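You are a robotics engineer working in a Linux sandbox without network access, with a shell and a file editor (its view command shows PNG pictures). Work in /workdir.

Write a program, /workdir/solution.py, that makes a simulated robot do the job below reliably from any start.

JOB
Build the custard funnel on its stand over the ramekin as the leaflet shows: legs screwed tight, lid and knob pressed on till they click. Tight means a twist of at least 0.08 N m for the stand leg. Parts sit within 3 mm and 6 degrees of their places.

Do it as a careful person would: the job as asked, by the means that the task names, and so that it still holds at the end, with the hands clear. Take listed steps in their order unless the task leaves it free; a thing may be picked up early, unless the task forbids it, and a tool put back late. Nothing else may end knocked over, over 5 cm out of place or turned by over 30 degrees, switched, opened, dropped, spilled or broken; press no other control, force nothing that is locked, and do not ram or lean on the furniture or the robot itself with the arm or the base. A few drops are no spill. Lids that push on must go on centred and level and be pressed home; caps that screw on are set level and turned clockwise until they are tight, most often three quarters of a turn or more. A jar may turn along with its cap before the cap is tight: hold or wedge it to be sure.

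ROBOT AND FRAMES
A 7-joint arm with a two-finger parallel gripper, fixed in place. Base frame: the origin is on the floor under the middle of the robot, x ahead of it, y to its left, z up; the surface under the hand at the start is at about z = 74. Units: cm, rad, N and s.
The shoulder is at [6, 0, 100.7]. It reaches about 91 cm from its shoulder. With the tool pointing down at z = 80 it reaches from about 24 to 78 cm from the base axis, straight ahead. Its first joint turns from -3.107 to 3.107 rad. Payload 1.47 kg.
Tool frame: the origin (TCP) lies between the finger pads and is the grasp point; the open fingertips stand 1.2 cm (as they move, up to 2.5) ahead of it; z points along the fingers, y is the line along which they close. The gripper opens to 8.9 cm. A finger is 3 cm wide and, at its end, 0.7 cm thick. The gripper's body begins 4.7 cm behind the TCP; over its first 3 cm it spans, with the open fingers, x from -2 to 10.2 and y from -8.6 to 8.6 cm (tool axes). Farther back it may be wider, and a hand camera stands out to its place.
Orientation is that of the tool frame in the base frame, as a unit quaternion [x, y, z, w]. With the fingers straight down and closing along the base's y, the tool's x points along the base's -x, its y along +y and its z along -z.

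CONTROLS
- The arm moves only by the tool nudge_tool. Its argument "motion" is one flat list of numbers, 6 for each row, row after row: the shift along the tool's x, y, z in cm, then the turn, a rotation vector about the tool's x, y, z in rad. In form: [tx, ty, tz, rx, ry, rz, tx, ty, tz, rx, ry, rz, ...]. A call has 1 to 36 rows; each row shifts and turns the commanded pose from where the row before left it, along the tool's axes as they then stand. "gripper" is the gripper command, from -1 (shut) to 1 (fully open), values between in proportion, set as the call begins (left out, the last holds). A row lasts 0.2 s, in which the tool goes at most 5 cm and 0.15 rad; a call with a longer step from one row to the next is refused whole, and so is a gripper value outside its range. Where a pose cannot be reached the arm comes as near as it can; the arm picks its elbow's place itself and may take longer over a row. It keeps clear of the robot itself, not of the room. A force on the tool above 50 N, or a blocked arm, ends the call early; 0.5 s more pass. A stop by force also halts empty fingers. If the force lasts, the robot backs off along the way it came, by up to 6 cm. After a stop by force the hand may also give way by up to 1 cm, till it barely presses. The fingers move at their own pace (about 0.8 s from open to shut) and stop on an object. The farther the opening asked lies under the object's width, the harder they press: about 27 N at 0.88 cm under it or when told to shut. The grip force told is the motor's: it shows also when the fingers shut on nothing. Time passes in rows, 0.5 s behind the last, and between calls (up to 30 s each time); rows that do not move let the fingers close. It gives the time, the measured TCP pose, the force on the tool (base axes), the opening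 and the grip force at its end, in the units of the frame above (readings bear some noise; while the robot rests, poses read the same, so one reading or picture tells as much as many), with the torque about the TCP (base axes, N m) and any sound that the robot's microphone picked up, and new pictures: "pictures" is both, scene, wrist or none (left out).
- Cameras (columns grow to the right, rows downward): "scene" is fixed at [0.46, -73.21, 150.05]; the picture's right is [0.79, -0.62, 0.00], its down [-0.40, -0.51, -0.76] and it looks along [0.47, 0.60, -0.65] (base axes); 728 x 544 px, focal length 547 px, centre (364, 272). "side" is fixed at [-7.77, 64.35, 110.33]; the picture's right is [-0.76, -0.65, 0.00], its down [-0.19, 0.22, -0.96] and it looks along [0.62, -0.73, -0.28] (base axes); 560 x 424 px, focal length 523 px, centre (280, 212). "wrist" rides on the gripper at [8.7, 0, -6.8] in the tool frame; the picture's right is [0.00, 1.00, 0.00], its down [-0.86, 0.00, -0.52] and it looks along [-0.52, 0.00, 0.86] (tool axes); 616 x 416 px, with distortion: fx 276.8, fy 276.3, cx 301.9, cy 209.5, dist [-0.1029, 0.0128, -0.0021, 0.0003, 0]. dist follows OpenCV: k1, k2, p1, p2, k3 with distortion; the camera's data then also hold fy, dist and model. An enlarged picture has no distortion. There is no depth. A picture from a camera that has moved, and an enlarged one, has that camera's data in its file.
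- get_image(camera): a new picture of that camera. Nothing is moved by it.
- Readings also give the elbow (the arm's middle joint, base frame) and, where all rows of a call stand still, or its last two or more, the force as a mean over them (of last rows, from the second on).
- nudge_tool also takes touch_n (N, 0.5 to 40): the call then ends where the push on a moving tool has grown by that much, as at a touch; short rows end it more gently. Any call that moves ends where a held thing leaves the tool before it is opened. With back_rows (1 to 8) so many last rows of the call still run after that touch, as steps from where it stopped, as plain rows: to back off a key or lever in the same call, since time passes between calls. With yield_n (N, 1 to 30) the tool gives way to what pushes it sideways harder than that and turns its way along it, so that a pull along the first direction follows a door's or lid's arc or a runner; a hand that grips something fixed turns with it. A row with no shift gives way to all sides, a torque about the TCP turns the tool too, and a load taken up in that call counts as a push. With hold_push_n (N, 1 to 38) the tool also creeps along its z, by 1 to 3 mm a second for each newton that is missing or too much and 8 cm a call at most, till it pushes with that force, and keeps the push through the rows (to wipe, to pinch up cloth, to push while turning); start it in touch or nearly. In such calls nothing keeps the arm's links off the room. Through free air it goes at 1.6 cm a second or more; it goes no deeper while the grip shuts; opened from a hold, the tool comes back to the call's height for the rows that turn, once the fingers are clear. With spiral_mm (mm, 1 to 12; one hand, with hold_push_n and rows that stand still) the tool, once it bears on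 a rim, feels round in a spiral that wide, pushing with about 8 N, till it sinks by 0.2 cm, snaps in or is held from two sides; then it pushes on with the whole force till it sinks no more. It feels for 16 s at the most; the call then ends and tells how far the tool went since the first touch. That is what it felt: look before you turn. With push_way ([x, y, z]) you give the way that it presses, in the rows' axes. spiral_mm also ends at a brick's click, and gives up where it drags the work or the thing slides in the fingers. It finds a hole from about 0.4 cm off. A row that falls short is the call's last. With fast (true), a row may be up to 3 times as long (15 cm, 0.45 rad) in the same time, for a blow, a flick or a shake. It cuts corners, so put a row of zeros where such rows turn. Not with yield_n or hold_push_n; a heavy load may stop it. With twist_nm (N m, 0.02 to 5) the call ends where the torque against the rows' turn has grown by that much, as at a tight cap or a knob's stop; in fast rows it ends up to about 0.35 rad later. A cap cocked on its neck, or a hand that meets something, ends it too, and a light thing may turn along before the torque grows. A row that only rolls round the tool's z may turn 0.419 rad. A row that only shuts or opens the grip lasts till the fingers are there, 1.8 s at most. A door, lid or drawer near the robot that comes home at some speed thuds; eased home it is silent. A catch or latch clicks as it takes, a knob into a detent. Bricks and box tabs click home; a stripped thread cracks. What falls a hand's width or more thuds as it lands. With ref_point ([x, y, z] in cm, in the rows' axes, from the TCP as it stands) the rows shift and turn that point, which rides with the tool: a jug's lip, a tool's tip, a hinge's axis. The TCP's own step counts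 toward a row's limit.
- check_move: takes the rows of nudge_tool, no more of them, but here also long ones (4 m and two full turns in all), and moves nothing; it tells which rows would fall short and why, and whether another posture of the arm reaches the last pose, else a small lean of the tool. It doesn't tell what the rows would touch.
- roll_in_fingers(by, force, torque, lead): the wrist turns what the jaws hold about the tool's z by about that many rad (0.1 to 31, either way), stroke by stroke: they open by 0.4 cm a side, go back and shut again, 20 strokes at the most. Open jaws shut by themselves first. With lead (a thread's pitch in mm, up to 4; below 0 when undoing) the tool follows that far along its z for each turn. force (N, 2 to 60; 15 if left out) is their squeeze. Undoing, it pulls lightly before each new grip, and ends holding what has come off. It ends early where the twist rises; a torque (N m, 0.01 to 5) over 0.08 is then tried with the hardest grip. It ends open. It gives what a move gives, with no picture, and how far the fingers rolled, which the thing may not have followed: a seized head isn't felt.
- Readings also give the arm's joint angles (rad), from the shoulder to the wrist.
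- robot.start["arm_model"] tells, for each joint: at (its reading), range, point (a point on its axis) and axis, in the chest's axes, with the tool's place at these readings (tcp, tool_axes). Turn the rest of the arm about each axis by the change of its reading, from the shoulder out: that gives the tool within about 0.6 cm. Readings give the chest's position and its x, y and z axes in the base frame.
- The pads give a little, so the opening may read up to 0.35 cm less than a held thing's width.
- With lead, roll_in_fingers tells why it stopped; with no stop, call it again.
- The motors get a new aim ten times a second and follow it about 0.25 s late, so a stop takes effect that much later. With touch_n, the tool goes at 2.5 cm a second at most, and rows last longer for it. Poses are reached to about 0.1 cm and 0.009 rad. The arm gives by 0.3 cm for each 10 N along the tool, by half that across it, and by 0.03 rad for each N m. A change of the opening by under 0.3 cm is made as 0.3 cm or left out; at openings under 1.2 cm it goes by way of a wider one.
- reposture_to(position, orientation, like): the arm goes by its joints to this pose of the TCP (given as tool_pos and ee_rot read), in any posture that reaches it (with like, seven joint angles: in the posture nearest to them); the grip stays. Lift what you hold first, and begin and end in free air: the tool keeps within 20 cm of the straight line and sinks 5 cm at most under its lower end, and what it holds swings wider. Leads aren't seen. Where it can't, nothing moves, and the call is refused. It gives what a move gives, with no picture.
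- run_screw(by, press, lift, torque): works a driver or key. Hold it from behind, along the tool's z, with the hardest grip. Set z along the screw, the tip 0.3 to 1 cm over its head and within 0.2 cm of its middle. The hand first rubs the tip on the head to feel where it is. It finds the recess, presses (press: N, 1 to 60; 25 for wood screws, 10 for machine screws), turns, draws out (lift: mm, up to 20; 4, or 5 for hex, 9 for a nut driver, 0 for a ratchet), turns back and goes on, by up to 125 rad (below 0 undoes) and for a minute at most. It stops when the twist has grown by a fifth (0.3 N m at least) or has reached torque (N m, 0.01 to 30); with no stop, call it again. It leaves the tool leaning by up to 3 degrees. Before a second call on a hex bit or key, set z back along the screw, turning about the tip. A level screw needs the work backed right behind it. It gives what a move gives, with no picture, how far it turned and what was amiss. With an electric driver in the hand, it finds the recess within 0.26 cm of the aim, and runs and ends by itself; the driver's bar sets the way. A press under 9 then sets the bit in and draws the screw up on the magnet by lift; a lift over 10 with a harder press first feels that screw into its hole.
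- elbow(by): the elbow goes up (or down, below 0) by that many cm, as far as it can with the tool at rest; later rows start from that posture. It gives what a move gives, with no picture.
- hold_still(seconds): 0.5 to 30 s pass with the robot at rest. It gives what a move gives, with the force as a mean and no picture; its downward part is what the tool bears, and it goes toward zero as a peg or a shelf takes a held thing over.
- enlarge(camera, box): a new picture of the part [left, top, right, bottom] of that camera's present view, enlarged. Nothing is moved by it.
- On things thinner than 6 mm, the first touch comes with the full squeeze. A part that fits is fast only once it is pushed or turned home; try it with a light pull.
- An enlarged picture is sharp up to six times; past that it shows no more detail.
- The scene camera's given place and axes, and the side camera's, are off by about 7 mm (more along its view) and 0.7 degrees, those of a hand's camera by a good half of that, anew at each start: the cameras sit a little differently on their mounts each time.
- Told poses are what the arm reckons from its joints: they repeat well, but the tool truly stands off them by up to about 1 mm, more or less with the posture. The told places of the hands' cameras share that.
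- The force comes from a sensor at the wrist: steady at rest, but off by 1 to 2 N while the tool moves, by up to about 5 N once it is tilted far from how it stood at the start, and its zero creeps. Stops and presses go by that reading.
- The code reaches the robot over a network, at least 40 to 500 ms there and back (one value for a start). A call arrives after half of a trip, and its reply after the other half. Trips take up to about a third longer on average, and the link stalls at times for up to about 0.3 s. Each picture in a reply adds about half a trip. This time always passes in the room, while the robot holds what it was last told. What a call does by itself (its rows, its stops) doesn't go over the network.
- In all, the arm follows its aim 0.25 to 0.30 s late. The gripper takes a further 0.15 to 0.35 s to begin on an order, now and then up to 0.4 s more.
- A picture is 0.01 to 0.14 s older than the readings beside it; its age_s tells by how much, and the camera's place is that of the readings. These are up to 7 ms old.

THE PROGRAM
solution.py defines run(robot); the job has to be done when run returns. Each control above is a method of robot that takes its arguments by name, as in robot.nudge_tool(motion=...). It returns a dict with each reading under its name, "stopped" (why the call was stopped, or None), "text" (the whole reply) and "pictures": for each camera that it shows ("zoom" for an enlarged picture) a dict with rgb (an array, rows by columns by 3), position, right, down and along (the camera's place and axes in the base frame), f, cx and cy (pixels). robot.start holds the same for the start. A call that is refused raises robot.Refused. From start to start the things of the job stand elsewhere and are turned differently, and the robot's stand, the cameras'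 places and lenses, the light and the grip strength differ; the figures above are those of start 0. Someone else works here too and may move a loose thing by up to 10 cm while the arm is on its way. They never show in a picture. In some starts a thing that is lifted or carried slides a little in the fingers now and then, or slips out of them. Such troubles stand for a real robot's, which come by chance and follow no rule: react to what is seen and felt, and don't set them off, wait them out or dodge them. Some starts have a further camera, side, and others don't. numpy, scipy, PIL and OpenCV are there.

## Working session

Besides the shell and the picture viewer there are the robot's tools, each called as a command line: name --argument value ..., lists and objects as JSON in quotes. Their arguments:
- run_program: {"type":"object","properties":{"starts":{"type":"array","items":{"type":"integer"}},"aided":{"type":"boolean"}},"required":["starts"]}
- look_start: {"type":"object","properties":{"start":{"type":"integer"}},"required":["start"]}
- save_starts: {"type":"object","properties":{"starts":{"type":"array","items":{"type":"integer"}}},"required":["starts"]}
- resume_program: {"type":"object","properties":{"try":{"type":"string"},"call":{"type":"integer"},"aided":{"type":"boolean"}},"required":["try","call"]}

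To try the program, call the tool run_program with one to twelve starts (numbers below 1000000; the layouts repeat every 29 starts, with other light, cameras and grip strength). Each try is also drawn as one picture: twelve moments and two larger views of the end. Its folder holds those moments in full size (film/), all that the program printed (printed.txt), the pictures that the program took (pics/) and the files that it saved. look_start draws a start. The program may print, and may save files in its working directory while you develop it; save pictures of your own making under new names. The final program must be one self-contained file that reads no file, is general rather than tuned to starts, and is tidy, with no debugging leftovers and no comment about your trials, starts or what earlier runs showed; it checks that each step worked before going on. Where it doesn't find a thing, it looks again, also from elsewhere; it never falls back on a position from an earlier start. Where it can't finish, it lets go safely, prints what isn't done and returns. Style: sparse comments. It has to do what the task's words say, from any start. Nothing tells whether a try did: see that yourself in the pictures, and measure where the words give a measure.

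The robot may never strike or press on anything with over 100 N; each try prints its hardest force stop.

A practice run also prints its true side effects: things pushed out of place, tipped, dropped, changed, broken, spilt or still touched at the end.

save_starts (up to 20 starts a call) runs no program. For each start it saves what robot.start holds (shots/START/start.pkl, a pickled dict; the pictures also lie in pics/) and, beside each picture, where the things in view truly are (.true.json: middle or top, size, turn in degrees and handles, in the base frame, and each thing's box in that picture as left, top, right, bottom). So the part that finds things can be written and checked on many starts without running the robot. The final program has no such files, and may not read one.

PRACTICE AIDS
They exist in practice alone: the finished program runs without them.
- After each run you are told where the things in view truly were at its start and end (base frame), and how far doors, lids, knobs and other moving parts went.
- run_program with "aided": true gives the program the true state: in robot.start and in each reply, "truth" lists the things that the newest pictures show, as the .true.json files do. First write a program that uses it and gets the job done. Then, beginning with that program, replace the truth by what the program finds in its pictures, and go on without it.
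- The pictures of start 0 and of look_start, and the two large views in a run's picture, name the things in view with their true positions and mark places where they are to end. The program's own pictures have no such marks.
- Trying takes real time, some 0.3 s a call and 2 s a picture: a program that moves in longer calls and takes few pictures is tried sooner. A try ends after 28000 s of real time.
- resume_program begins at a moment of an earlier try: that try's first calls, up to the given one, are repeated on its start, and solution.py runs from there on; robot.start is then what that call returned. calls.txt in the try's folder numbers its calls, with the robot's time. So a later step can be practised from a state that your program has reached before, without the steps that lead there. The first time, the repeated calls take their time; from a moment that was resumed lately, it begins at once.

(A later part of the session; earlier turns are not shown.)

```bash
cd /workdir; cat src/10_geom.py src/20_solids.py src/25_parts.py
```

```text
"""Builds the custard funnel on its stand, guided by the hand camera and the wrist force."""
from collections import namedtuple
from contextlib import suppress
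from functools import cached_property
from itertools import product

import cv2
import numpy as np
from scipy.spatial.transform import Rotation

PI = np.pi
EX, EY, UP = np.eye(3)
FLIP = np.diag([1., -1., -1.])
SHOULDER = np.array([6., 0., 100.7])
TABLE, BOARD = 74.0, 74.9


# ---------------------------------------------------------------- geometry

def rot(v):
    return cv2.Rodrigues(np.asarray(v, float))[0]


def rotvec(R):
    return Rotation.from_matrix(R).as_rotvec()


def rz(a):
    return rot([0, 0, a])


def wrap(a, period=2 * PI):
    return (a + period / 2) % period - period / 2


def norm(v):
    return np.linalg.norm(v, axis=-1)


def unit(v):
    return v / (norm(v)[..., None] + 1e-12)


def radial(a):
    return np.stack([np.cos(a), np.sin(a), np.zeros_like(a, float)], -1)


def bearing(v):
    return np.arctan2(v[1], v[0])


def azimuth(p):
    return bearing(p - SHOULDER)


def at_height(p, z):
    return np.array([p[0], p[1], z], float)


def swing(a, b):
    """The shortest rotation that takes direction a to direction b."""
    axis = np.cross(a, b)
    return rot(unit(axis) * np.arctan2(norm(axis), np.dot(a, b)))


def attitude(heading, lean=0.):
    """Tool axes with the camera's side toward heading and the fingers leaning that way."""
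    return rz(heading) @ rot([0, -lean, 0]) @ FLIP


class Pose:
    def __init__(self, p=(0, 0, 0), R=np.eye(3)):
        self.p, self.R = np.array(p, float), R

    def __call__(self, points):
        return np.asarray(points, float) @ self.R.T + self.p

    def __matmul__(self, other):
        return Pose(self(other.p), self.R @ other.R)

    @property
    def inv(self):
        return Pose(-self.p @ self.R, self.R.T)

    @property
    def axis(self):
        return self.R[:, 2]

    @property
    def tilt(self):
        return np.arccos(np.clip(self.R[2, 2], -1, 1))

    @property
    def yaw(self):
        return bearing(self.R[:, 0])

    def shifted(self, d):
        return Pose(self.p + d, self.R)

    def turned(self, R, about):
        return Pose(about + R @ (self.p - about), R @ self.R)


# ---------------------------------------------------------------- shapes

class Prism:
    """An upright prism on a convex polygon."""

    def __init__(self, corners, z0, z1, colour='steel'):
        self.corners = np.array([[x, y, 0.] for x, y in corners])
        self.z, self.colour = (z0, z1), colour
        self.step = np.roll(self.corners, -1, 0) - self.corners
        self.normal = unit(np.cross(self.step, UP))

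    def span(self, P, way, margin=0.):
        """Where the rays P + t * way, t from 0 to 1, enter and leave."""
        normals = np.r_[self.normal, [UP, -UP]]
        limits = np.r_[(self.corners * self.normal).sum(1), self.z[1], -self.z[0]] - margin
        rate = way @ normals.T + 1e-9
        t = (limits - P @ normals.T) / rate
        return np.where(rate < 0, t, 0).max(1).clip(0), np.where(rate > 0, t, 1).min(1).clip(None, 1)

    def hides(self, P, eye):
        enter, leave = self.span(P, eye - P, 0.02)
        return enter < leave

    @staticmethod
    def line(p, d, gap):
        n = max(1, int(norm(d) / gap + 0.5))
        return p + (np.arange(n)[:, None] + 0.5) / n * d

    def edges(self, eye, gap):
        z0, z1 = self.z
        front = ((eye - self.corners) * self.normal).sum(1) > 0
        for k, (c, d) in enumerate(zip(self.corners, self.step)):
            for p, way, seen in ((c + z0 * UP, d, front[k] or eye[2] < z0), (c + z1 * UP, d, front[k] or eye[2] > z1),
                                 (c + z0 * UP, (z1 - z0) * UP, front[k] or front[k - 1])):
                if seen:
                    P = self.line(p, way, gap)
                    yield P, np.tile(unit(way), (len(P), 1))

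    def faces(self, gap):
        z0, z1 = self.z
        for c, d, n in zip(self.corners, self.step, self.normal):
            P = (self.line(c, d, gap)[:, None] + self.line(z0 * UP, (z1 - z0) * UP, gap)).reshape(-1, 3)
            yield P, np.tile(n, (len(P), 1))
        low, high = self.corners.min(0), self.corners.max(0)
        P = (self.line(low, (high - low) * EX, gap)[:, None] + self.line(0, (high - low) * EY, gap)).reshape(-1, 3)
        for z, n in ((z0, -UP), (z1, UP)):
            yield P + z * UP, np.tile(n, (len(P), 1))


def box(x0, x1, y0, y1, z0, z1, colour='steel'):
    return Prism([(x0, y0), (x1, y0), (x1, y1), (x0, y1)], z0, z1, colour)


class Lathe:
    """A solid of revolution. Profile rows are (r, z) or, for a corner that shows no edge, (r, z, 0)."""
    CELL = 0.02

    def __init__(self, profile, colour='steel', at=(0, 0, 0)):
        self.rz = np.array([q[:2] for q in profile], float)
        self.sharp = [len(q) == 2 for q in profile]
        self.at, self.colour = np.array(at, float), colour
        self.step = np.roll(self.rz, -1, 0) - self.rz
        self.normal = unit(self.step[:, ::-1] * [1, -1])
        (_, z0), (r, z1) = self.rz.min(0), self.rz.max(0)
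        self.bounds, self.low = box(-r, r, -r, r, z0, z1), np.array([-0.2, z0 - 0.2])
        cells = np.round((self.rz - self.low) / self.CELL).astype(np.int32)
        cells[self.rz[:, 0] == 0, 0] = 0
        grid = cv2.fillPoly(np.zeros(cells.max(0)[::-1] + 10, np.uint8), [cells], 1)
        self.grid = cv2.erode(grid, np.ones((5, 5))).astype(bool)

    def hides(self, P, eye):
        P, way = P - self.at, eye - P
        enter, leave = self.bounds.span(P, way)
        hit = enter < leave
        if hit.any():
            steps = int(((leave - enter) * norm(way))[hit].max() / 0.1) + 2
            Q = P[hit] + np.linspace(enter[hit], leave[hit], steps)[..., None] * way[hit]
            i = ((np.hypot(Q[..., 0], Q[..., 1]) - self.low[0]) / self.CELL + 0.5).astype(int)
            j = ((Q[..., 2] - self.low[1]) / self.CELL + 0.5).astype(int)
            hit[hit] = self.grid[j, np.minimum(i, self.grid.shape[1] - 1)].any(0)
        return hit

    @staticmethod
    def circle(r, gap):
        return radial(np.linspace(0, 2 * PI, max(10, int(2 * PI * r / gap)), endpoint=False))

    def edges(self, eye, gap):
        eye = eye - self.at
        for k, (r, z) in enumerate(self.rz):
            (nr, nz), (dr, dz) = self.normal[k], self.step[k]
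            if r > 0:
                U = self.circle(r, gap)
                before, after = [n[0] * (U @ eye - r) + n[1] * (eye[2] - z) > 0 for n in self.normal[[k - 1, k]]]
                U = U[before | after if self.sharp[k] else before != after]
                yield r * U + z * UP + self.at, U[:, [1, 0, 2]] * [-1, 1, 0]
            if nr > 0.05:
                c = (r - nz * (eye[2] - z) / nr) / (norm(eye[:2]) + 1e-9)
                n = int(np.hypot(dr, dz) / gap + 0.5)
                if abs(c) < 1 and n:
                    s = (np.arange(n)[:, None] + 0.5) / n
                    for u in radial(bearing(eye) + np.arccos(c) * np.array([-1, 1])):
                        yield (r + s * dr) * u + (z + s * dz) * UP + self.at, np.tile(unit(dr * u + dz * UP), (n, 1))

    def faces(self, gap):
        for q, d, n in zip(self.rz, self.step, self.normal):
            count = int(norm(d) / gap + 0.7)
            for s in (np.arange(count) + 0.5) / max(count, 1):
                r, z = q + s * d
                if r > 0:
                    U = self.circle(r, gap)
                    yield r * U + z * UP + self.at, n[0] * U + n[1] * UP


def cylinder(r, z0, z1, colour='steel'):
    return Lathe([(0, z0), (r, z0), (r, z1), (0, z1)], colour)


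class Coil:
    """A wire helix; it hides nothing."""
    colour = 'steel'

    def __init__(self, radius, wire, height, turns):
        self.radius, self.wire, self.height, self.turns = radius, wire, height, turns

    def hides(self, P, eye):
        return np.zeros(len(P), bool)

    def curve(self, gap):
        s = np.linspace(0, 1, int(2 * PI * self.radius * self.turns / gap))
        a, rise = 2 * PI * self.turns * s, self.height - 2 * self.wire
        P = self.radius * radial(a) + (self.wire + rise * s)[:, None] * UP
        return P, unit(2 * PI * self.turns * self.radius * radial(a + PI / 2) + rise * UP)

    def edges(self, eye, gap):
        P, T = self.curve(2 * gap)
        for side in (-1, 1):
            yield P + side * self.wire * unit(np.cross(T, eye - P)), T

    def faces(self, gap):
        P, _ = self.curve(gap)
        yield P, unit(P * [1, 1, 0])


class Shape:
    """Solids in one frame; a part's origin lies at the bottom of its axis as it is fitted."""

    def __init__(self, *solids, gap=0.4):
        self.solids, self.gap = solids, gap

    @cached_property
    def clouds(self):
        eyes = np.array([[1e3, 1, 1e3], [-1e3, -1, -1e3]])
        return [np.concatenate([P for eye in eyes for P, _ in s.edges(eye, 1.5 * self.gap)] +
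                               [P for P, _ in s.faces(2 * self.gap)]) for s in self.solids]

    @cached_property
    def cloud(self):
        return np.concatenate(self.clouds)

    @cached_property
    def middle(self):
        return UP * (self.cloud[:, 2].min() + self.cloud[:, 2].max()) / 2

    @cached_property
    def size(self):
        return np.ptp(self.cloud, axis=0).max()

    @cached_property
    def radius(self):
        return norm(self.cloud[:, :2]).max()


class Thing:
    """A shape at a pose."""

    def __init__(self, shape, pose):
        self.shape, self.pose = shape, pose

    @property
    def cloud(self):
        return self.pose(self.shape.cloud)

    @property
    def middle(self):
        return self.pose(self.shape.middle)

    def moved(self, motion):
        return Thing(self.shape, motion @ self.pose)

    def hides(self, P, eye):
        back = self.pose.inv
        P, eye = back(P), back(eye)
        return np.any([s.hides(P, eye) for s in self.shape.solids], 0)

    def outline(self, eye, gap):
        """Points and tangents of the edges that face that eye."""
        found = [e for s in self.shape.solids for e in s.edges(self.pose.inv(eye), gap)]
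        P, T = map(np.concatenate, zip(*found))
        seen = ~self.hides(self.pose(P), eye)
        return self.pose(P[seen]), T[seen] @ self.pose.R.T

    def skin(self, eye, gap):
        """Points and colours of the faces that this eye sees."""
        found = [(P, N, np.full(len(P), COLOURS.index(s.colour))) for s in self.shape.solids for P, N in s.faces(gap)]
        P, N, colour = map(np.concatenate, zip(*found))
        front = (unit(self.pose.inv(eye) - P) * N).sum(1) > 0.25
        P, colour = self.pose(P[front]), colour[front]
        seen = ~self.hides(P, eye)
        return P[seen], colour[seen]


# ---------------------------------------------------------------- the parts

COLOURS = ['steel', 'speck', 'blue', 'orange', 'red', 'brass', 'white', 'black']
THIRDS = 2 * PI / 3 * np.arange(3)
ROUND = PI / 8 * np.arange(16)
LEG_SPOTS = 6.62 * radial(THIRDS)
HEXAGON = (0.808 * radial(PI / 6 + PI / 3 * np.arange(6)))[:, :2]

SHAPES = {
    'foot': Shape(
        Lathe([(0, 0), (8, 0), (8, 1.1), (7.9, 1.2, 0), (4.68, 1.2), (4.68, 1.7), (4.37, 1.7), (4.25, 1.6), (4.25, 1.2),
               (0, 1.2)], 'blue'),
        *[Lathe([(0.42, 1.2), (0.95, 1.2), (0.95, 2.2), (0.57, 2.2), (0.42, 2.08)], 'brass', at) for at in LEG_SPOTS]),
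    'ramekin': Shape(
        Lathe([(0, 0), (4.07, 0), (4.3, 4.2, 0), (4.4, 4.4, 0), (4.4, 4.68, 0), (4.28, 4.8), (4.13, 4.8, 0), (4.03, 4.7),
               (3.78, 0.5), (0, 0.5)], 'orange')),
    'leg': Shape(
        Lathe([(0, 0), (0.3, 0), (0.4, 0.1, 0), (0.4, 0.8, 0), (0, 0.8)]),
        Prism(HEXAGON, 0.8, 14, 'speck'),
        Lathe([(0, 14), (0.3, 14), (0.3, 15.15, 0), (0.16, 15.4), (0, 15.4)])),
    'ring': Shape(
        Lathe([(4.6, 0), (5.85, 0), (5.85, 0.8), (4.72, 0.8), (4.6, 0.68)], 'blue'),
        *[Lathe([(0.36, 0.1), (0.5, 0), (1.15, 0), (1.15, 0.8), (0.52, 0.8), (0.36, 0.64)], 'blue', at)
          for at in LEG_SPOTS]),
    'funnel': Shape(
        Lathe([(0.3, 0, 0), (0.6, 0), (0.6, 0.8, 0), (4.48, 7.45, 0), (4.48, 9.2), (5.2, 9.2), (5.2, 9.5), (4.48, 9.5),
               (4.48, 11.2), (4.3, 11.2), (4.3, 7.45), (0.3, 1, 0)])),
    'plunger': Shape(
        Lathe([(0, 2.4), (0.86, 2.4), (0.92, 2.85, 0), (0.36, 3.55), (0, 3.55)], 'red'),
        Lathe([(0, 0), (0.18, 0), (0.3, 0.2, 0), (0.3, 6.55), (0.7, 6.55), (0.7, 6.9), (0.3, 6.9), (0.3, 14.7, 0),
               (0.18, 14.9), (0, 14.9)], 'speck')),
    'strainer': Shape(
        Lathe([(1.2, 0), (4.12, 0), (4.12, 0.98), (3.82, 0.98), (3.82, 0.28), (1.5, 0.28), (1.5, 3.52), (1.2, 3.52)],
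              'white')),
    'spring': Shape(Coil(0.54, 0.06, 3.2, 8)),
    'collar': Shape(
        Lathe([(0.36, 0), (0.9, 0), (0.9, 0.75, 0), (0.85, 0.8), (0.49, 0.8), (0.36, 0.68)], 'brass')),
    'lid': Shape(
        Lathe([(0.35, 0.7), (4.55, 0.7), (4.55, 0), (4.87, 0), (4.87, 0.95), (1.31, 0.95), (1.31, 2.4), (0.35, 2.4)], 'blue')),
    'bar': Shape(box(-3.8, 3.8, -0.88, 0.88, 0, 1, 'black'), cylinder(0.48, 0.8, 1, 'black')),
    'knob': Shape(
        Lathe([(0, 0), (0.88, 0), (0.88, 1.1), (1.33, 1.8, 0), (1.2, 2.62, 0), (0.75, 2.98, 0), (0, 3)], 'red')),
}
SPECK = Shape(cylinder(0.6, 0, 3.2, 'speck'))
LEAFLET = Shape(box(-0.05, 0.05, -21, 21, 0.6, 30.8, 'white'), gap=0.8)
TRAY = Shape(box(-16, 16, -15, 15, 0, BOARD - TABLE))
HOLDERS = {'leg': Shape(cylinder(1.25, 0, 2.9)), 'plunger': Shape(cylinder(1.4, 0, 2.2)),
           'funnel': Shape(cylinder(3.9, -0.3, 4.4)), 'ring': Shape(cylinder(5.5, -1, -0.2))}
STAND_TRAY = {'leg 1': (11.5, -0.5, 1), 'leg 2': (11.5, 5.5, 1), 'leg 3': (11.5, 11.5, 1), 'ring': (-3.5, 6.5, 1.9),
              'funnel': (4, -8.8, 1.2)}
VALVE_TRAY = {'plunger': (11.5, 11, 1), 'collar': (11.5, -2, 1.7), 'bar': (3, 0, 1.7)}
RODS = ('leg', 'plunger')
STEPS = ['ramekin', 'leg 1', 'leg 2', 'leg 3', 'ring', 'funnel', 'plunger', 'strainer', 'spring', 'collar', 'lid', 'bar',
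         'knob']

# seat, entry: heights over the foot's underside, when home and when just clear of what it goes onto.
# slack: how far over its seat a light push may end. drop: how far over it the part may be let go.
# period: the turn after which it looks the same (0 if round). lying: its tilts when it has fallen over.
Kind = namedtuple('Kind', 'seat entry slack drop period lying')
KINDS = {'foot': Kind(0, 0, 0, 0, 2 * PI / 3, ()),
         'ramekin': Kind(1.2, 2.7, 0.3, 0, 0, ()),
         'leg': Kind(1.4, 3.0, 0.76, 0, PI / 3, (PI / 2, 1.35, 1.8)),
         'ring': Kind(15.4, 17.6, 0.4, 0, 2 * PI / 3, ()),
         'funnel': Kind(7.0, 10.6, 0.35, 0, 0, (1.15,)),
         'plunger': Kind(7.2, 10.5, 0.4, 0, 0, (1.62, 1.4, 1.8)),
         'strainer': Kind(14.2, 22.9, 0.4, 1.0, 0, ()),
         'spring': Kind(14.1, 22.9, 0.4, 6.0, 0, (PI / 2,)),
         'collar': Kind(17.3, 22.9, 0.4, 3.6, 0, ()),
         'lid': Kind(17.5, 22.4, 0.55, 0.4, 0, ()),
         'bar': Kind(19.9, 22.9, 0.35, 1.0, PI, ()),
         'knob': Kind(20.9, 22.9, 0.5, 0.6, 0, (1.35,))}

# The pads meet the part at (radius, height) and reach up to depth past there, but not below floor.
Grip = namedtuple('Grip', 'radius height depth floor width opening')
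GRIPS = {'ramekin': Grip(3.98, 4.3, 2.9, 1.0, 0.55, 3.0),
         'leg': Grip(0, 12.5, 1.5, 0, 1.4, 3.2),
         'ring': Grip(6.06, 0.4, 0.8, -1, 3.2, 5.2),
         'funnel': Grip(4.26, 10.7, 1.05, 9.63, 0.5, 2.6),
         'plunger': Grip(0, 13.6, 1.5, 0, 0.6, 3.0),
         'strainer': Grip(0, 2.7, 1.1, 1.1, 3.0, 4.8),
         'spring': Grip(0, 2.2, 0.7, -2, 1.2, 3.0),
         'collar': Grip(0, 0.4, 0.95, -2, 1.75, 3.4),
         'lid': Grip(0, 1.8, 0.7, 1.1, 2.6, 4.4),
         'bar': Grip(0, 0.5, 1.0, -2, 1.8, 3.6),
         'knob': Grip(0, 1.9, 0.9, -2, 2.6, 4.4)}


def kind_of(name):
    return name.split()[0]


def is_fallen_rod(kind, pose):
    return kind in RODS and pose.tilt > 0.5


def stance(shape, level, tilt=0., yaw=0.):
    """The pose of a shape that rests on this level with its middle over the origin."""
    R = rz(yaw) @ rot([0, tilt, 0])
    return Pose(at_height(-R @ shape.middle, level - (shape.cloud @ R[2]).min()), R)


def stances(kind, levels, step, fallen=False):
    shape, period, lying = SHAPES[kind], KINDS[kind].period, KINDS[kind].lying

    def turns(span, lever):
        return np.linspace(0, span, int(span * lever / (1.6 * step)) + 1, endpoint=False)

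    found = [stance(shape, level, 0, a) for level in levels for a in turns(period, shape.radius)]
    for tilt in lying if fallen else ():
        span = PI if kind == 'spring' else 2 * PI
        found += [stance(shape, level, tilt, a) for level in (TABLE, BOARD) for a in turns(span, shape.size / 2)]
    return found


def fingertip(width):
    """How far the fingertips stand ahead of the TCP."""
    return np.sqrt(5.5 ** 2 - (width / 2 - 0.85) ** 2) - 2.96


def hand_boxes(width):
    """The hand as rows of (x0, x1, y0, y1, z0, z1) in the tool frame; fingers first."""
    y, z = width / 2, fingertip(width)
    finger = [(-1.5, 1.5, y, y + 0.7, z - 5.5, z), (-1.5, 1.5, y, y + 1.25, z - 5.5, z - 1.7),
              (-1.5, 1.5, y + 0.4, y + 2.6, -6, z - 4), (-1.5, 1.5, y + 0.4, y / 2 + 5.5, -9, z - 6)]
    mirrored = [(x0, x1, -y1, -y0, z0, z1) for x0, x1, y0, y1, z0, z1 in finger]
    body = [(-2, 2, -4, 4, -9, -4.7), (-4.5, 4.5, -5.5, 5.5, -26, -8), (-8, 0, -3, 3, -14, -7.5),
            (5.5, 10.8, -3, 3, -14, -4.9)]
    return np.array(finger + mirrored + body)
```

```bash
cd /workdir; cat src/30_vision.py src/35_search.py src/40_arm.py
```

```text
# ---------------------------------------------------------------- pictures

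PLANAR = np.array([1, 1, 0, 0, 0, 0.15])
LOOSELY = np.array([0.6, 0.6, 0.2, 0.1, 0.1, 0.2])
SURE = 0.24


def sample(image, uv, how=cv2.INTER_LINEAR):
    uv = uv.astype(np.float32)
    return cv2.remap(image, uv[..., 0], uv[..., 1], how)


class Shot:
    """One picture with its camera; `fix` corrects the told place of the camera."""

    def __init__(self, picture, fix=Pose(), covers=()):
        self.rgb = picture['rgb']
        u, _, vt = np.linalg.svd(np.column_stack([picture[k] for k in ('right', 'down', 'along')]))
        self.told = Pose(picture['position'], u @ vt)
        self.camera = self.told @ fix
        self.f = np.array([picture['f'], picture.get('fy', picture['f'])])
        self.centre = np.array([picture['cx'], picture['cy']]) - 0.5
        self.dist = picture.get('dist')
        self.size = np.array(self.rgb.shape[1::-1])
        self.covers, self.widened = list(covers), {}

    def project(self, P, camera=None):
        q = (camera or self.camera).inv(P)
        x = q[..., :2] / np.maximum(q[..., 2:], 0.5)
        if self.dist is not None:
            k1, k2, p1, p2 = self.dist[:4]
            a, b = np.moveaxis(np.clip(x, -2, 2), -1, 0)
            r = a * a + b * b
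            x = x * (1 + k1 * r + k2 * r * r)[..., None] + np.stack(
                [2 * p1 * a * b + p2 * (r + 2 * a * a), p1 * (r + 2 * b * b) + 2 * p2 * a * b], -1)
        return x * self.f + self.centre

    def shows(self, uv, margin=3):
        return ((uv > margin) & (uv < self.size - 1 - margin)).all(-1)

    def scale(self, p):
        """Pixels per cm at that point."""
        return self.f[0] / norm(p - self.camera.p)

    def across(self, P, T):
        t = unit(self.project(P + 0.02 * T) - self.project(P - 0.02 * T))
        return t[..., ::-1] * [1, -1]

    def clear(self, P, covers=()):
        """Which points are in the picture and behind nothing."""
        seen = self.shows(self.project(P))
        for thing in (*self.covers, *covers):
            if seen.any():
                seen[seen] = ~thing.hides(P[seen], self.camera.p)
        return seen

    def outline(self, things, covers=()):
        """Visible edge points of these things, their tangents, and which share of all they are."""
        found = []
        for thing in things:
            scale = self.scale(thing.middle)
            P, T = thing.outline(self.camera.p, max(min(thing.shape.size, 300 / scale) / 60, 2.5 / scale))
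            found.append((P, T, self.clear(P, [t for t in (*things, *covers) if t is not thing])))
        P, T, seen = map(np.concatenate, zip(*found))
        return P[seen], T[seen], seen.mean()

    def free_of(self, things):
        """A mask of the pixels that show none of these things."""
        free = np.ones(self.rgb.shape[:2], np.uint8)
        for thing in (*self.covers, *things):
            for P in thing.shape.clouds:
                hull = cv2.convexHull(np.clip(self.project(thing.pose(P)), -2000, 2000).astype(np.int32))
                cv2.polylines(cv2.fillConvexPoly(free, hull, 0), [hull], True, 0, 3)
        return cv2.rectangle(free, (0, 0), tuple(int(v) - 1 for v in self.size), 0, 3)

    @cached_property
    def edges(self):
        """Thin edges as vectors of length 0 to 1 at twice the angle of their normal."""
        image = cv2.GaussianBlur(np.log(self.rgb + np.float32(15)), (0, 0), 1.0)
        grey = image.mean(2, keepdims=True)
        image = grey + 1.5 * (image - grey)
        gx, gy = (cv2.Sobel(image, -1, dx, 1 - dx, scale=1 / 8) for dx in (1, 0))
        double = np.dstack([(gx * gx - gy * gy).sum(2), 2 * (gx * gy).sum(2)])
        power, angle = norm(double), np.arctan2(double[..., 1], double[..., 0]) / 2
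        uv, n = np.dstack(np.indices(power.shape)[::-1]), np.dstack([np.cos(angle), np.sin(angle)])
        crest = (power >= sample(power, uv + n)) & (power >= sample(power, uv - n))
        faint = max(4e-4, 12 * np.quantile(power, 0.3)) + 0.1 * cv2.dilate(power, np.ones((7, 7)))
        return double * (crest * power / (power ** 2 + faint ** 2))[..., None]

    @cached_property
    def colours(self):
        r, g, b = np.moveaxis(cv2.GaussianBlur(self.rgb + np.float32(4), (0, 0), 0.7), -1, 0)
        total = r + g + b

        def over(x, level, width):
            return np.clip((x - level) / width + 0.5, 0, 1)

        warm, yellow, cool = np.log(r / g), np.log(g / b), np.log(b / r)
        around = cv2.medianBlur(np.uint8(np.clip(100 * cool + 128, 0, 255)), min(int(self.f[0] / 10), 254) | 1)
        maps = dict(steel=np.zeros_like(r),
                    speck=over(cool - (around - 128.) / 100, 0.2, 0.3) * over(-cool, -0.3, 0.2),
                    blue=over(cool, 0.3, 0.3),
                    orange=over(warm, 0.62, 0.2) * over(yellow, 0.35, 0.2),
                    red=over(warm, 0.72, 0.2) * over(-yellow, -0.3, 0.2),
                    brass=over(yellow, 0.62, 0.2) * over(-warm, -0.55, 0.2),
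                    white=over(-np.abs(cool - 0.05), -0.3, 0.15) * over(total / np.median(total), 0.7, 0.3),
                    black=over(-total / np.median(total), -0.45, 0.3))
        return np.array([maps[c] for c in COLOURS], np.float32)

    def edge_along(self, uv, n, offsets):
        """How strong an edge with normal n lies at these offsets across each point."""
        e = sample(self.edges, uv[:, None] + offsets[:, None] * n[:, None])
        aligned = e[..., 0] * (n[:, :1] ** 2 - n[:, 1:] ** 2) + e[..., 1] * 2 * n[:, :1] * n[:, 1:]
        return np.maximum(0, 4 * aligned - 3 * norm(e))

    def edges_near(self, radius):
        """For each of eight directions, how much more of an edge lies within that radius than for the others."""
        if radius not in self.widened:
            a = np.arange(8) * PI / 4
            maps = np.maximum(0, 3 * self.edges @ np.array([np.cos(a), np.sin(a)], np.float32)
                              - 2 * norm(self.edges)[..., None])
            disc = cv2.getStructuringElement(cv2.MORPH_ELLIPSE, (2 * radius + 1,) * 2)
            maps = np.array([cv2.blur(cv2.dilate(m, disc), (radius | 1,) * 2) for m in np.moveaxis(maps, -1, 0).copy()])
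            self.widened[radius] = (maps - 0.7 * maps.mean(0)).astype(np.float16)
        return self.widened[radius]

    def pixels(self, P):
        return np.moveaxis(np.clip(self.project(P) + 0.5, 0, self.size - 1).astype(int), -1, 0)[::-1]


def rate(things, shots, covers=()):
    """Which share of the visible outline lies on edges, in the worst of the shots."""
    shares = []
    for shot in shots:
        P, T, _ = shot.outline(things, covers)
        if len(P) >= 15:
            width = max(1.5, 0.05 * shot.scale(P.mean(0)))
            found = shot.edge_along(shot.project(P), shot.across(P, T), np.linspace(-width, width, 9)).max(1)
            shares.append(found.sum() / (len(P) + 10))
    return min(shares, default=0)


def fit(things, shots, spread, reach, frame=None, covers=(), mount=None):
    """The motion that draws the things' outline onto the edges of the shots.

    spread: how far they may be off, as shifts and turns in `frame` (else about the first one's middle).
    reach: how far off the edges may lie at first. mount: the like of spread for the camera's own place."""
    frame = frame or Pose(things[0].middle)
    spread = np.r_[spread, mount or []]
    x, free = np.zeros(len(spread)), np.flatnonzero(spread)

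    def state(x):
        return frame @ Pose(x[:3], rot(x[3:6])) @ frame.inv, Pose(x[6:9], rot(x[9:])) if mount else Pose()

    for k, sigma in enumerate(np.geomspace(reach, min(reach, 0.03), 12)):
        motion, fix = state(x)
        if k % 4 == 0:
            outlines = [shot.outline([t.moved(motion) for t in things], covers) for shot in shots]
            outlines = [(motion.inv(P), T @ motion.R, share) for P, T, share in outlines]
        nudged = [state(x + 1e-4 * np.eye(len(x))[i]) for i in free]
        H, g = np.diag(spread[free] ** -2.), -x[free] / spread[free] ** 2
        for shot, (P, T, share) in zip(shots, outlines):
            if len(P) < 8:
                continue
            scale = shot.scale(P.mean(0))
            width = max(1.0, sigma * scale)
            uv, n = shot.project(motion(P), shot.camera @ fix), shot.across(motion(P), T @ motion.R.T)
            offsets = 0.7 * np.arange(-int(4 * width), int(4 * width) + 1)
            w = shot.edge_along(uv, n, offsets) * np.exp(-0.5 * (offsets / width) ** 2)
            miss = w @ offsets / (w.sum(1) + 1e-6)
            trust = w.sum(1) / (w.sum(1) + 0.5) * 30 * share ** 0.5 / len(P) / ((0.02 * scale) ** 2 + (0.4 * width) ** 2)
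            J = np.array([((shot.project(m(P), shot.camera @ f) - uv) * n).sum(1) / 1e-4 for m, f in nudged])
            H, g = H + J * trust @ J.T, g + J * trust @ miss
        x[free] += np.linalg.solve(H, g)
    return state(x) if mount else state(x)[0]


def settle(thing, shots, spread, reach, covers=(), frame=None):
    """The thing fitted to the shots, as (rating, thing)."""
    thing = thing.moved(fit([thing], shots, spread, reach, frame, covers))
    return rate([thing], shots, covers), thing


def best_of(found):
    return max(found, key=lambda f: f[0], default=(0, None))


def best_slide(thing, shots, covers):
    """A lying rod where its ends agree best with the shots, either way round."""
    slid = [Thing(thing.shape, thing.pose @ Pose(d * UP, R)) for R, start in ((np.eye(3), 0), (FLIP, thing.shape.size))
            for d in start + np.arange(-8, 8, 0.15)]
    in_view = [np.mean([shot.shows(shot.project(t.cloud)) for shot in shots]) for t in slid]
    return best_of((rate([t], shots, covers) * share ** 0.5, t) for t, share in zip(slid, in_view))[1]


def tint(thing, shots, covers):
    """Which share of the thing's faces shows their colour, in the best of the shots."""
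    shares = []
    for shot in shots:
        P, colour = thing.skin(shot.camera.p, 0.3)
        seen = shot.clear(P, covers)
        shares.append(shot.colours[(colour[seen], *shot.pixels(P[seen]))].sum() / (seen.sum() + 1))
    return max(shares)


def best_turn(thing, shots):
    """The foot or the ring fitted to the shots, whichever way its sockets point."""
    thing = settle(thing, shots, PLANAR, 0.7)[1]
    sockets = Shape(*thing.shape.solids[1:])
    turned = (Thing(sockets, thing.pose @ Pose(R=rz(a))) for a in np.arange(-PI / 3, PI / 3, 0.11))
    pose = best_of(settle(t, shots, [0.03, 0.03, 0, 0, 0, 0.1], 0.4) for t in turned)[1].pose
    return settle(Thing(thing.shape, pose), shots, PLANAR, 0.2)[1]


def thinned(count, *arrays):
    pick = np.linspace(0, len(arrays[0]) - 1, min(count, len(arrays[0]))).astype(int)
    return [a[pick] for a in arrays]


def grid(radius, step):
    line = step * np.arange(-int(radius / step), int(radius / step) + 1)
    return np.array([(x, y, 0) for x in line for y in line])


def match(thing, views, shifts, step):
    """How well the thing agrees with the views at each of these shifts, to within about a step."""
    total, weight = 0, 0.4
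    for shot, free in views:
        gap = thing.shape.size / 12
        P, T = thinned(70, *thing.outline(shot.camera.p, gap / 2.5))
        n = shot.across(P, T)
        layer = np.round(np.arctan2(n[:, 1], n[:, 0]) / PI * 8).astype(int) % 8
        radius = int(np.clip(0.6 * step * shot.scale(thing.middle) + 0.5, 1, 25))
        v, u = shot.pixels(P + shifts[:, None])
        total = total + (shot.edges_near(radius)[layer, v, u] * free[v, u]).mean(1, dtype=float)
        weight = weight + free[v, u].mean(1)
        P, colour = thing.skin(shot.camera.p, gap)
        if colour.any():
            P, colour = thinned(30, P[colour > 0], colour[colour > 0])
            v, u = shot.pixels(P + shifts[:, None])
            total = total + 0.5 * (shot.colours[colour, v, u] * free[v, u]).mean(1)
    return total / weight


def has_colour(thing, views, radius):
    colour = COLOURS.index(thing.shape.solids[0].colour)
    P = thing.pose.p + grid(radius, 0.5) + min(thing.shape.middle[2], 3) * UP
    found = [(shot.colours[colour] * free)[tuple(shot.pixels(P))] for shot, free in views]
    return not colour or np.sort(np.sum(found, 0))[-3] > 0.3 * min(2, len(views))


def scan(shape, poses, shots, centre, radius, step, known=(), allowed=None):
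    """Likely places of the shape round a centre, as (score, thing), the best first."""
    half, apart = min(radius, max(4, 4 * step)), np.clip(shape.size / 3, 1.5, 3)
    shifts, found = grid(half + step / 2, step), []
    views = [(shot, shot.free_of(known)) for shot in shots]
    for tile in at_height(centre, 0) + grid(radius + 0.99 * half, 2 * half):
        near = shifts if allowed is None else shifts[allowed(tile + shifts)]
        things = [Thing(shape, pose.shifted(tile)) for pose in poses]
        facing = [v for v in views if v[0].shows(v[0].project(things[0].middle), -half * v[0].scale(things[0].middle))]
        if norm((tile - centre)[:2]) > radius + half / 2 or not len(near) or not facing:
            continue
        if radius <= half or has_colour(things[0], facing, half):
            scores = np.array([match(thing, facing, near, step) for thing in things])
            for _ in range(3):
                i, j = np.unravel_index(scores.argmax(), scores.shape)
                found.append((scores[i, j], things[i].moved(Pose(near[j]))))
                scores[:, norm(near - near[j]) < apart] = -1
    best = []
    for score, thing in sorted(found, key=lambda f: -f[0]):
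        if score > 0 and all(norm(thing.middle - t.middle) > apart for _, t in best):
            best.append((score, thing))
    return best


# ---------------------------------------------------------------- the arm

class Trouble(Exception):
    """A step went otherwise than planned."""


def polar(pose):
    """A tool pose as radius, azimuth, height, heading from the azimuth, and swing off the vertical."""
    tip = swing(-UP, pose.axis)
    a, heading = azimuth(pose.p), bearing((tip.T @ pose.R)[:, 0])
    return np.r_[norm((pose.p - SHOULDER)[:2]), a, pose.p[2], wrap(heading - a), rotvec(tip) @ rz(a)]


def from_polar(q):
    return Pose(at_height(SHOULDER + q[0] * radial(q[1]), q[2]), rz(q[1]) @ rot(q[4:]) @ attitude(q[3]))


def lean_of(pose):
    return PI - pose.tilt


def wrist_of(pose):
    flange = pose.p - 24.7 * pose.axis
    inward = SHOULDER + 15 * UP - flange
    return flange + 7.6 * unit(inward - inward @ pose.axis * pose.axis) - SHOULDER


def strain(pose, margin=0.):
    """1 if the pose lies too far from the robot, -1 if too near, else 0."""
    wrist = wrist_of(pose)
    if norm(wrist) > 63.5 - margin:
        return 1
    return -1 if wrist @ radial(azimuth(pose.p)) < 12 + margin + 8 * norm(pose.axis[:2]) else 0


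def reachable(pose):
    return not strain(pose, 0.2) and abs(polar(pose)[3]) < 2.5


def within_reach(pose):
    side = strain(pose)
    while side and strain(pose) == side:
        pose = pose.shifted(-0.3 * side * radial(azimuth(pose.p)))
    return pose


def steps_along(curve, stride=4.0):
    """Poses along curve(0..1) that lie at most a row apart, with a soft start and end."""
    poses = [curve(s) for s in np.linspace(0, 1, 17)]
    rows = max(max(norm(b.p - a.p) / stride, norm(rotvec(a.R.T @ b.R)) / 0.13) for a, b in zip(poses, poses[1:]))
    n = int(16 * rows) + 1
    marks = np.arange(1, n + 1) if n < 3 else np.r_[0.4, np.arange(1, n), n - 0.4, n]
    return [curve(s) for s in marks / n]


def straight(a, b, stride=4.0):
    w = rotvec(a.R.T @ b.R)
    return steps_along(lambda s: Pose(a.p + s * (b.p - a.p), a.R @ rot(s * w)), stride)


def gap_to(boxes, tool, cloud):
    """The least distance between the boxes of the hand and these points."""
    q = tool.inv(cloud[norm(cloud - tool.p) < 30])[:, None]
    return np.maximum(boxes[:, 0::2] - q, q - boxes[:, 1::2]).max(2).min(initial=9)


class Arm:
    def __init__(self, robot):
        self.robot, self.fix, self.clicks = robot, Pose(), 0
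        self.read(robot.start)
        self.lens = Shot(robot.get_image(camera='wrist')['pictures']['wrist'])
        self.mount = self.tool.inv @ self.lens.told

    def read(self, reply):
        self.tool = Pose(reply['tool_pos'], Rotation.from_quat(reply['ee_rot']).as_matrix())
        self.width, self.joints, self.elbow = reply['width'], reply['joint angles'], np.array(reply['elbow'])
        self.torque, lines = np.array(reply['ft_torque']), reply.get('text', '').splitlines()
        self.stopped = reply.get('stopped') or next((line for line in lines if line.startswith('out of reach')), None)
        self.clicks += any(line.startswith('heard') and ('snap' in line or 'click' in line) for line in lines)

    def rows(self, rows, **options):
        """True if nothing stopped them."""
        self.read(self.robot.nudge_tool(motion=np.ravel(rows).astype(float).tolist(), **options))
        return not self.stopped

    def follow(self, poses, width=None, **options):
        if width is not None:
            options['gripper'] = float(np.clip(width / 4.45 - 1, -1, 1))
        while poses:
            path = [self.tool]
            while poses and len(path) <= 36:
                a, b = path[-1], poses[0]
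                if norm(b.p - a.p) > 4.9 or norm(rotvec(a.R.T @ b.R)) > 0.148:
                    poses = straight(a, b) + poses[1:]
                path, poses = path + poses[:1], poses[1:]
            if not self.rows([np.r_[a.inv(b.p), rotvec(a.R.T @ b.R)] for a, b in zip(path, path[1:])], **options):
                return False
        return True

    def line(self, pose, stride=4.0, **options):
        return self.follow(straight(self.tool, pose, stride), **options)

    def rise(self, by, **options):
        return self.line(within_reach(self.tool.shifted(by * UP)), **options)

    def grip(self, width):
        self.follow([self.tool], width)

    def spin(self, by):
        n = int(abs(by) / 0.4) + 1
        return self.rows([[0, 0, 0, 0, 0, by / n]] * n)

    def swing_between(self, start, goal):
        """The way round the shoulder, which keeps the wrist off its stops."""
        a, b = polar(start), polar(goal)
        a[3] = wrap(a[3] + self.joints[6]) - self.joints[6]
        return steps_along(lambda s: from_polar(a + s * (b - a)))

    def lift_elbow(self):
        if abs(np.cross(unit(at_height(wrist_of(self.tool), 0)), self.elbow - SHOULDER)[2]) > 9:
            self.read(self.robot.elbow(by=25))

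    def unwind(self, height):
        """Takes up the plain posture, high over the table, if the upper arm is twisted."""
        self.lift_elbow()
        if abs(self.joints[2]) > 0.9 and self.rise(max(0, height - self.tool.p[2])):
            a = azimuth(self.tool.p)
            with suppress(self.robot.Refused):
                self.read(self.robot.reposture_to(position=at_height(SHOULDER + 42 * radial(a), height).tolist(),
                                                  orientation=Rotation.from_matrix(attitude(a)).as_quat().tolist(),
                                                  like=[float(a), -0.1, 0, 1.8, 0, 1.4, 0]))

    def fingers(self):
        boxes = hand_boxes(self.width)[:9] + 0.05 * np.array([-1, 1] * 3)
        return Thing(Shape(*[box(*b) for b in boxes], gap=0.8), self.tool)

    def shoot(self, things=(), margin=0.5):
        """A picture of the hand camera, enlarged on these things if there are any."""
        size, frame = self.lens.size, None
        if things:
            P = np.concatenate([t.cloud + d for t in things for d in margin * np.r_[np.eye(3), -np.eye(3)]])
            uv = np.clip(self.lens.project(P, self.tool @ self.mount @ self.fix), 0, size)
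            half = size * np.clip((np.ptp(uv, axis=0) / size).max() / 2, 1 / 12, 0.5)
            centre = np.clip((uv.min(0) + uv.max(0)) / 2, half, size - half)
            frame = np.r_[centre - half, centre + half].round().astype(int).tolist()
        if frame and frame[2] - frame[0] < 0.85 * size[0]:
            picture = self.robot.enlarge(camera='wrist', box=frame)['pictures']['zoom']
        else:
            picture = self.robot.get_image(camera='wrist')['pictures']['wrist']
        return Shot(picture, self.fix, [self.fingers()])
```

```bash
cd /workdir; cat src/50_bench.py src/55_find.py
```

```text
# ---------------------------------------------------------------- what is where, and the ways between

class Bench:
    def __init__(self, robot):
        self.robot, self.arm = robot, Arm(robot)
        self.leaflet, self.trays, self.holders = None, [], {}
        self.loose, self.stand = {}, {}
        self.held = None

    @property
    def foot(self):
        return self.stand['foot']

    def parts(self, but=None):
        return [t for name, t in {**self.loose, **self.stand}.items() if name != but]

    def obstacles(self, but=None):
        return [t for t in (*self.parts(but), *self.holders.values(), *self.trays, self.leaflet) if t]

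    def covers(self, thing):
        """What may hide this thing."""
        return [t for t in (*self.parts(), *self.holders.values())
                if t is not thing and norm((t.middle - thing.middle)[:2]) < 14]

    def shoot(self, things=(), margin=0.5):
        shot = self.arm.shoot(things, margin)
        if self.held:
            shot.covers.append(self.held.moved(self.arm.tool))
        return shot

    def boxes(self, width=None):
        boxes = hand_boxes(self.arm.width if width is None else width)
        if self.held:
            boxes = np.r_[boxes, [np.c_[self.held.cloud.min(0), self.held.cloud.max(0)].ravel()]]
        return boxes

    def hang(self, tool):
        """How far the hand and what it holds reach below the TCP."""
        boxes = self.boxes()
        corners = np.minimum(boxes[:, 0::2] * tool.R[2], boxes[:, 1::2] * tool.R[2])
        return -corners.sum(1).min()

    def is_clear(self, poses, margin, things=None):
        cloud = np.concatenate([np.zeros((0, 3))] + [t.cloud for t in (self.obstacles() if things is None else things)])
        boxes = self.boxes()
        return all(gap_to(boxes, pose, cloud) > margin for pose in poses)

    def travel(self, goal, width=None):
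        """Goes to a pose: straight if that is near and free, else over everything."""
        arm, here = self.arm, self.arm.tool
        path = straight(here, goal)
        near = norm((goal.p - here.p)[:2]) < 20 and abs(polar(goal)[3] - polar(here)[3]) < 1.2
        if not (near and self.is_clear(path[:-1], 1.2)):
            top = max([t.cloud[:, 2].max() for t in self.parts()] + [90.5 if len(self.stand) < 7 else 0])
            for extra in np.arange(4 if self.held else 2, 17, 4):
                a, b = (Pose(at_height(q.p, max(q.p[2], top + extra + self.hang(q))), q.R) for q in (here, goal))
                over = [within_reach(q) for q in arm.swing_between(a, b)]
                if self.is_clear(over, 1.8):
                    break
            path = (straight(here, a) if a.p[2] > here.p[2] else []) + over + (straight(b, goal) if b.p[2] > goal.p[2] else [])
        if not arm.follow([within_reach(q) for q in path], width):
            raise Trouble(f'the way was cut short: {arm.stopped}')
        arm.lift_elbow()

    def viewpoints(self, thing, R, margin=2., slant=0.38):
        """Poses with these tool axes that show a thing from the left and from the right."""
        for side in sorted((-slant, slant), key=lambda s: s * R[:, 1] @ (self.arm.tool.p - thing.middle)):
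            for distance in np.arange(max(15, 1.1 * thing.shape.size + 2.5 * margin + 5), 60, 1.5):
                pose = within_reach(Pose(thing.middle - R @ (self.arm.mount.p + distance * unit(
                    np.array([-0.3, side, 1]))), R))
                if pose.p[2] - self.hang(pose) > 80.5 and self.is_clear([pose], 2.5):
                    break
            yield pose

    def look_at(self, things, R, margin=2., slant=0.38):
        shots = []
        for pose in self.viewpoints(things[0], R, margin, slant):
            self.travel(pose, 8.9)
            shots.append(self.shoot(things, margin))
        return shots

    def sweep(self, middle, offsets=(-0.62, -0.2, 0.2, 0.62), radius=47):
        """Wide pictures from high over the table."""
        shots = []
        for a in sorted(middle + np.array(offsets), reverse=bool(azimuth(self.arm.tool.p) > middle)):
            self.travel(Pose(at_height(SHOULDER + radius * radial(a), 109), attitude(a, 0.45)))
            shots.append(self.shoot())
        return shots

    def on_table(self, P):
        distance = norm((P - SHOULDER)[:, :2])
        if self.leaflet is None:
            return distance > 22
        q = self.leaflet.pose.inv(P + TABLE * UP)
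        return (distance > 19) & (distance < 90) & ((q[:, 0] < 0) | (abs(q[:, 1]) > 21))

    def levels(self, name):
        spot = {**STAND_TRAY, **VALVE_TRAY}.get(name)
        return [TABLE] if name == 'foot' else [BOARD, TABLE] + ([TABLE + spot[2]] if spot else [])

    def candidates(self, name, shots, centre, radius, fallen=False):
        """Rough places of a part in wide pictures."""
        kind = kind_of(name)
        shape = SPECK if kind == 'spring' else SHAPES[kind]
        step = 0.45 if kind in RODS else np.clip(shape.size / 16, 0.3, 1)
        poses = stances(kind, self.levels(name), 1.5 * step, fallen)
        found = scan(shape, poses, shots, centre, radius, step, self.parts(name), self.on_table)
        return [(score, Thing(SHAPES[kind], thing.pose)) for score, thing in found]

    # ---- the first look round

    def spot_foot(self):
        arm = self.arm
        arm.rise(max(0, 109 - arm.tool.p[2]))
        arm.unwind(111)
        for look in (lambda: [Shot(self.robot.get_image(camera='scene')['pictures']['scene'])],
                     lambda: self.sweep(azimuth(arm.tool.p), (-0.3, 0.3)),
                     lambda: self.sweep(azimuth(arm.tool.p) / 2, (-0.5, 0, 0.5), 42)):
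            for score, foot in self.candidates('foot', look(), SHOULDER, 70)[:1]:
                if score > 0.48:
                    return foot
        raise Trouble('the foot is not to be seen')

    def calibrate(self):
        """Finds how the hand camera truly sits, from views all round the foot."""
        arm, shots = self.arm, []
        for heading, z, x, y in ((0, 102, -4, 9), (0, 94, 0, -8), (2.1, 94, -5, 0), (2.1, 102, 3, -9),
                                 (-2.1, 102, -5, -6), (-2.1, 94, 2, 7)):
            R = attitude(azimuth(self.foot.middle) + heading)
            pose = within_reach(Pose(at_height(self.foot.middle, z) + R @ [x, y, 0], R))
            while not self.is_clear([pose], 2.5):
                pose = within_reach(pose.shifted(2 * UP))
            self.travel(pose)
            shots.append(arm.shoot([self.foot], 1.2))
        for reach in (0.9, 0.3, 0.15):
            motion, fix = fit([self.foot], shots, 2 * PLANAR, reach, mount=[0.5] * 3 + [0.01] * 3)
            self.stand['foot'], arm.fix = self.foot.moved(motion), arm.fix @ fix
            for shot in shots:
                shot.camera = shot.told @ arm.fix
            if reach > 0.5:
                self.stand['foot'] = best_turn(self.foot, shots[::2])
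        if rate([self.foot], shots) < 0.35:
            raise Trouble('the hand camera could not be set by the foot')

    def find_leaflet(self, shots):
        a = azimuth(self.foot.middle)
        poses = [Pose(TABLE * UP, rz(a + d) @ rot([0, 0.533, 0])) for d in np.arange(-0.9, 0.91, 0.1)]
        for score, leaflet in scan(LEAFLET, poses, shots, self.foot.middle + 20 * radial(a), 20, 1.5)[:1]:
            if score > 0.5:
                self.leaflet = leaflet.moved(fit([leaflet], shots, 2 * PLANAR, 1.5))

    def find_trays(self, shots):
        """The two boards, and from them the parts that stand in holders."""
        ahead = self.leaflet.pose.yaw if self.leaflet else azimuth(self.foot.middle)
        poses = [Pose(TABLE * UP, rz(ahead + d)) for d in np.arange(-0.42, 0.43, 0.07)]
        for side in (-1, 1):
            centre = self.foot.middle + 28 * side * radial(ahead + PI / 2)
            for score, tray in scan(TRAY, poses, shots, centre, 14, 1.0, [self.foot])[:1]:
                if score > 0.2:
                    self.trays.append(tray.moved(fit([tray], shots, PLANAR, 0.8)))
        for score, ring in self.candidates('ring', shots, self.foot.middle, 42)[:1]:
            for tray in self.trays:
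                spots = STAND_TRAY if norm(tray.middle - ring.middle) < 22 else VALVE_TRAY
                for name, spot in spots.items():
                    kind = kind_of(name)
                    pose = tray.pose @ Pose(spot, rz(0 if kind == 'ring' else PI / 2))
                    self.loose[name] = Thing(SHAPES[kind], pose)
                    if kind in HOLDERS:
                        self.holders[name] = Thing(HOLDERS[kind], pose)

    def survey(self):
        for _ in range(4):
            try:
                self.stand['foot'], self.arm.fix = self.spot_foot(), Pose()
                shots = self.sweep(azimuth(self.foot.middle))
                for score, foot in self.candidates('foot', shots, self.foot.middle, 12)[:1]:
                    self.stand['foot'] = foot.moved(fit([foot], shots, PLANAR, 0.7))
                self.find_leaflet(shots)
                self.calibrate()
                break
            except Trouble as trouble:
                print(f'first look: {trouble}')
        else:
            raise Trouble('the bench could not be made out')
        for shot in shots:
            shot.camera = shot.told @ self.arm.fix
        self.find_trays(shots)
        for name in ('lid', 'ramekin', 'strainer', 'knob', 'spring'):
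            centre, radius = (self.loose['bar'], 26) if name == 'spring' and 'bar' in self.loose else (self.foot, 55)
            for score, thing in self.candidates(name, shots, centre.middle, radius, fallen=True)[:1]:
                self.loose[name] = thing


# ---------------------------------------------------------------- finding things exactly

class Finder(Bench):
    def facing(self, thing, turn=0.):
        a = azimuth(thing.middle)
        for lean in (0, -0.15, -0.3, *np.arange(0.15, 0.95, 0.15)):
            R = rz(a) @ rot([0, -lean, 0]) @ attitude(turn)
            if reachable(Pose(thing.middle + R @ [-4, 0, -8 - 0.7 * thing.shape.size], R)):
                break
        return R

    def look_around(self, p):
        """Two wide pictures of the place."""
        region = Thing(Shape(box(-9, 9, -9, 9, 0, 4)), Pose(p))
        shots = []
        for pose in self.viewpoints(region, self.facing(region)):
            self.travel(pose)
            shots.append(self.shoot())
        return shots

    def examine(self, name, guess, turn=0.):
        """The part as a close look shows it near the guess, or None."""
        kind = kind_of(name)
        self.loose[name] = guess
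        if is_fallen_rod(kind, guess.pose):
            turn = wrap(bearing(guess.pose.axis) - azimuth(guess.middle), PI)
        shots, covers = self.look_at([guess], self.facing(guess, turn)), self.covers(guess)
        step = 0.12 if kind == 'spring' else np.clip(guess.shape.size / 30, 0.15, 0.25)
        poses = stances(kind, self.levels(name), 2 * step, fallen=True)
        found = scan(guess.shape, poses, shots, guess.middle, 2.2, step, covers)
        rating, thing = best_of(settle(t, shots, LOOSELY, reach, covers)
                                for t, reach in [(guess, 0.5)] + [(t, 0.25) for _, t in found[:2]])
        if rating < SURE and guess.shape.radius > 4:
            askew = (Thing(t.shape, t.pose.turned(rot(0.3 * radial(a)), t.middle)) for t in (guess, thing) for a in ROUND[::2])
            rating, thing = best_of(settle(t, shots, 3 * LOOSELY, 1.0, covers) for t in askew)
        if is_fallen_rod(kind, thing.pose):
            thing = best_slide(settle(thing, shots, LOOSELY, 0.3, covers)[1], shots, covers)
            if tint(thing, shots, covers) < 0.12:
                return None
        rating, thing = settle(thing, shots, LOOSELY, 0.15, covers)
        if kind == 'spring' and thing.pose.axis @ (UP - 0.5 * radial(azimuth(thing.middle))) < 0:
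            thing = Thing(thing.shape, thing.pose.turned(rot(PI * thing.pose.R[:, 0]), thing.middle))
        if thing.pose.tilt < 0.045:
            thing = Thing(thing.shape, thing.pose.turned(swing(thing.pose.axis, UP), thing.middle))
        return thing if rating > SURE else None

    def guesses(self, name):
        """Where a part may be: where it was, near there, anywhere."""
        last = self.loose.get(name)
        if last:
            yield last, 0
            self.loose.pop(name)
            shots = self.look_around(at_height(last.middle, BOARD))
            for _, thing in self.candidates(name, shots, last.middle, 14, fallen=True)[:2]:
                yield thing, 0.9
        for radius, turn in ((47, -0.9), (36, 0)):
            self.loose.pop(name, None)
            shots = self.sweep(azimuth(self.foot.middle), radius=radius)
            if not self.track_stand(shots):
                self.find_stand(shots)
            for _, thing in self.candidates(name, shots, self.foot.middle, 55, fallen=True)[:3]:
                yield thing, turn

    def locate(self, name):
        for guess, turn in self.guesses(name):
            for _ in range(4):
                thing = self.examine(name, guess, turn)
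                if not thing:
                    break
                if norm(thing.middle - guess.middle) < 1.2:
                    self.loose[name] = thing
                    return thing
                guess = thing
        self.loose.pop(name, None)
        raise Trouble('it is not to be seen')

    # ---- the stand

    @property
    def anchor(self):
        """The part of the stand that is best seen from above."""
        return 'ring' if 'ring' in self.stand else 'foot'

    def shift_stand(self, motion):
        self.stand = {name: thing.moved(motion) for name, thing in self.stand.items()}

    def track_stand(self, shots, reach=0.3):
        """Follows a small shift of the stand; False if it is not there."""
        anchor = self.stand[self.anchor]
        covers = self.covers(anchor)
        motion = fit([anchor], shots, reach * PLANAR, reach, covers=covers)
        covers = [t.moved(motion) if t in self.stand.values() else t for t in covers]
        if rate([anchor.moved(motion)], shots, covers) < SURE:
            return False
        self.shift_stand(motion)
        return True

    def find_stand(self, shots):
        """Finds the stand anew in wide pictures."""
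        anchor, before = self.stand[self.anchor], self.stand
        poses = stances(self.anchor, [anchor.pose.p[2]], 1.0)
        for _, thing in scan(anchor.shape, poses, shots, anchor.middle, 16, 0.7)[:2] + [(0, anchor)]:
            thing = best_turn(thing, shots)
            motions = [thing.pose @ Pose(R=rz(a)) @ anchor.pose.inv for a in THIRDS]
            self.shift_stand(max(motions, key=lambda m: rate([t.moved(m) for t in before.values()], shots)
                                 - 0.01 * abs(m.yaw)))
            if self.track_stand(shots):
                return True
            self.stand = before
        return False

    def search_stand(self):
        anchor = self.stand[self.anchor]
        if not (self.find_stand(self.look_around(anchor.middle)) or self.find_stand(self.sweep(azimuth(anchor.middle)))):
            raise Trouble('the stand is not to be seen')
```

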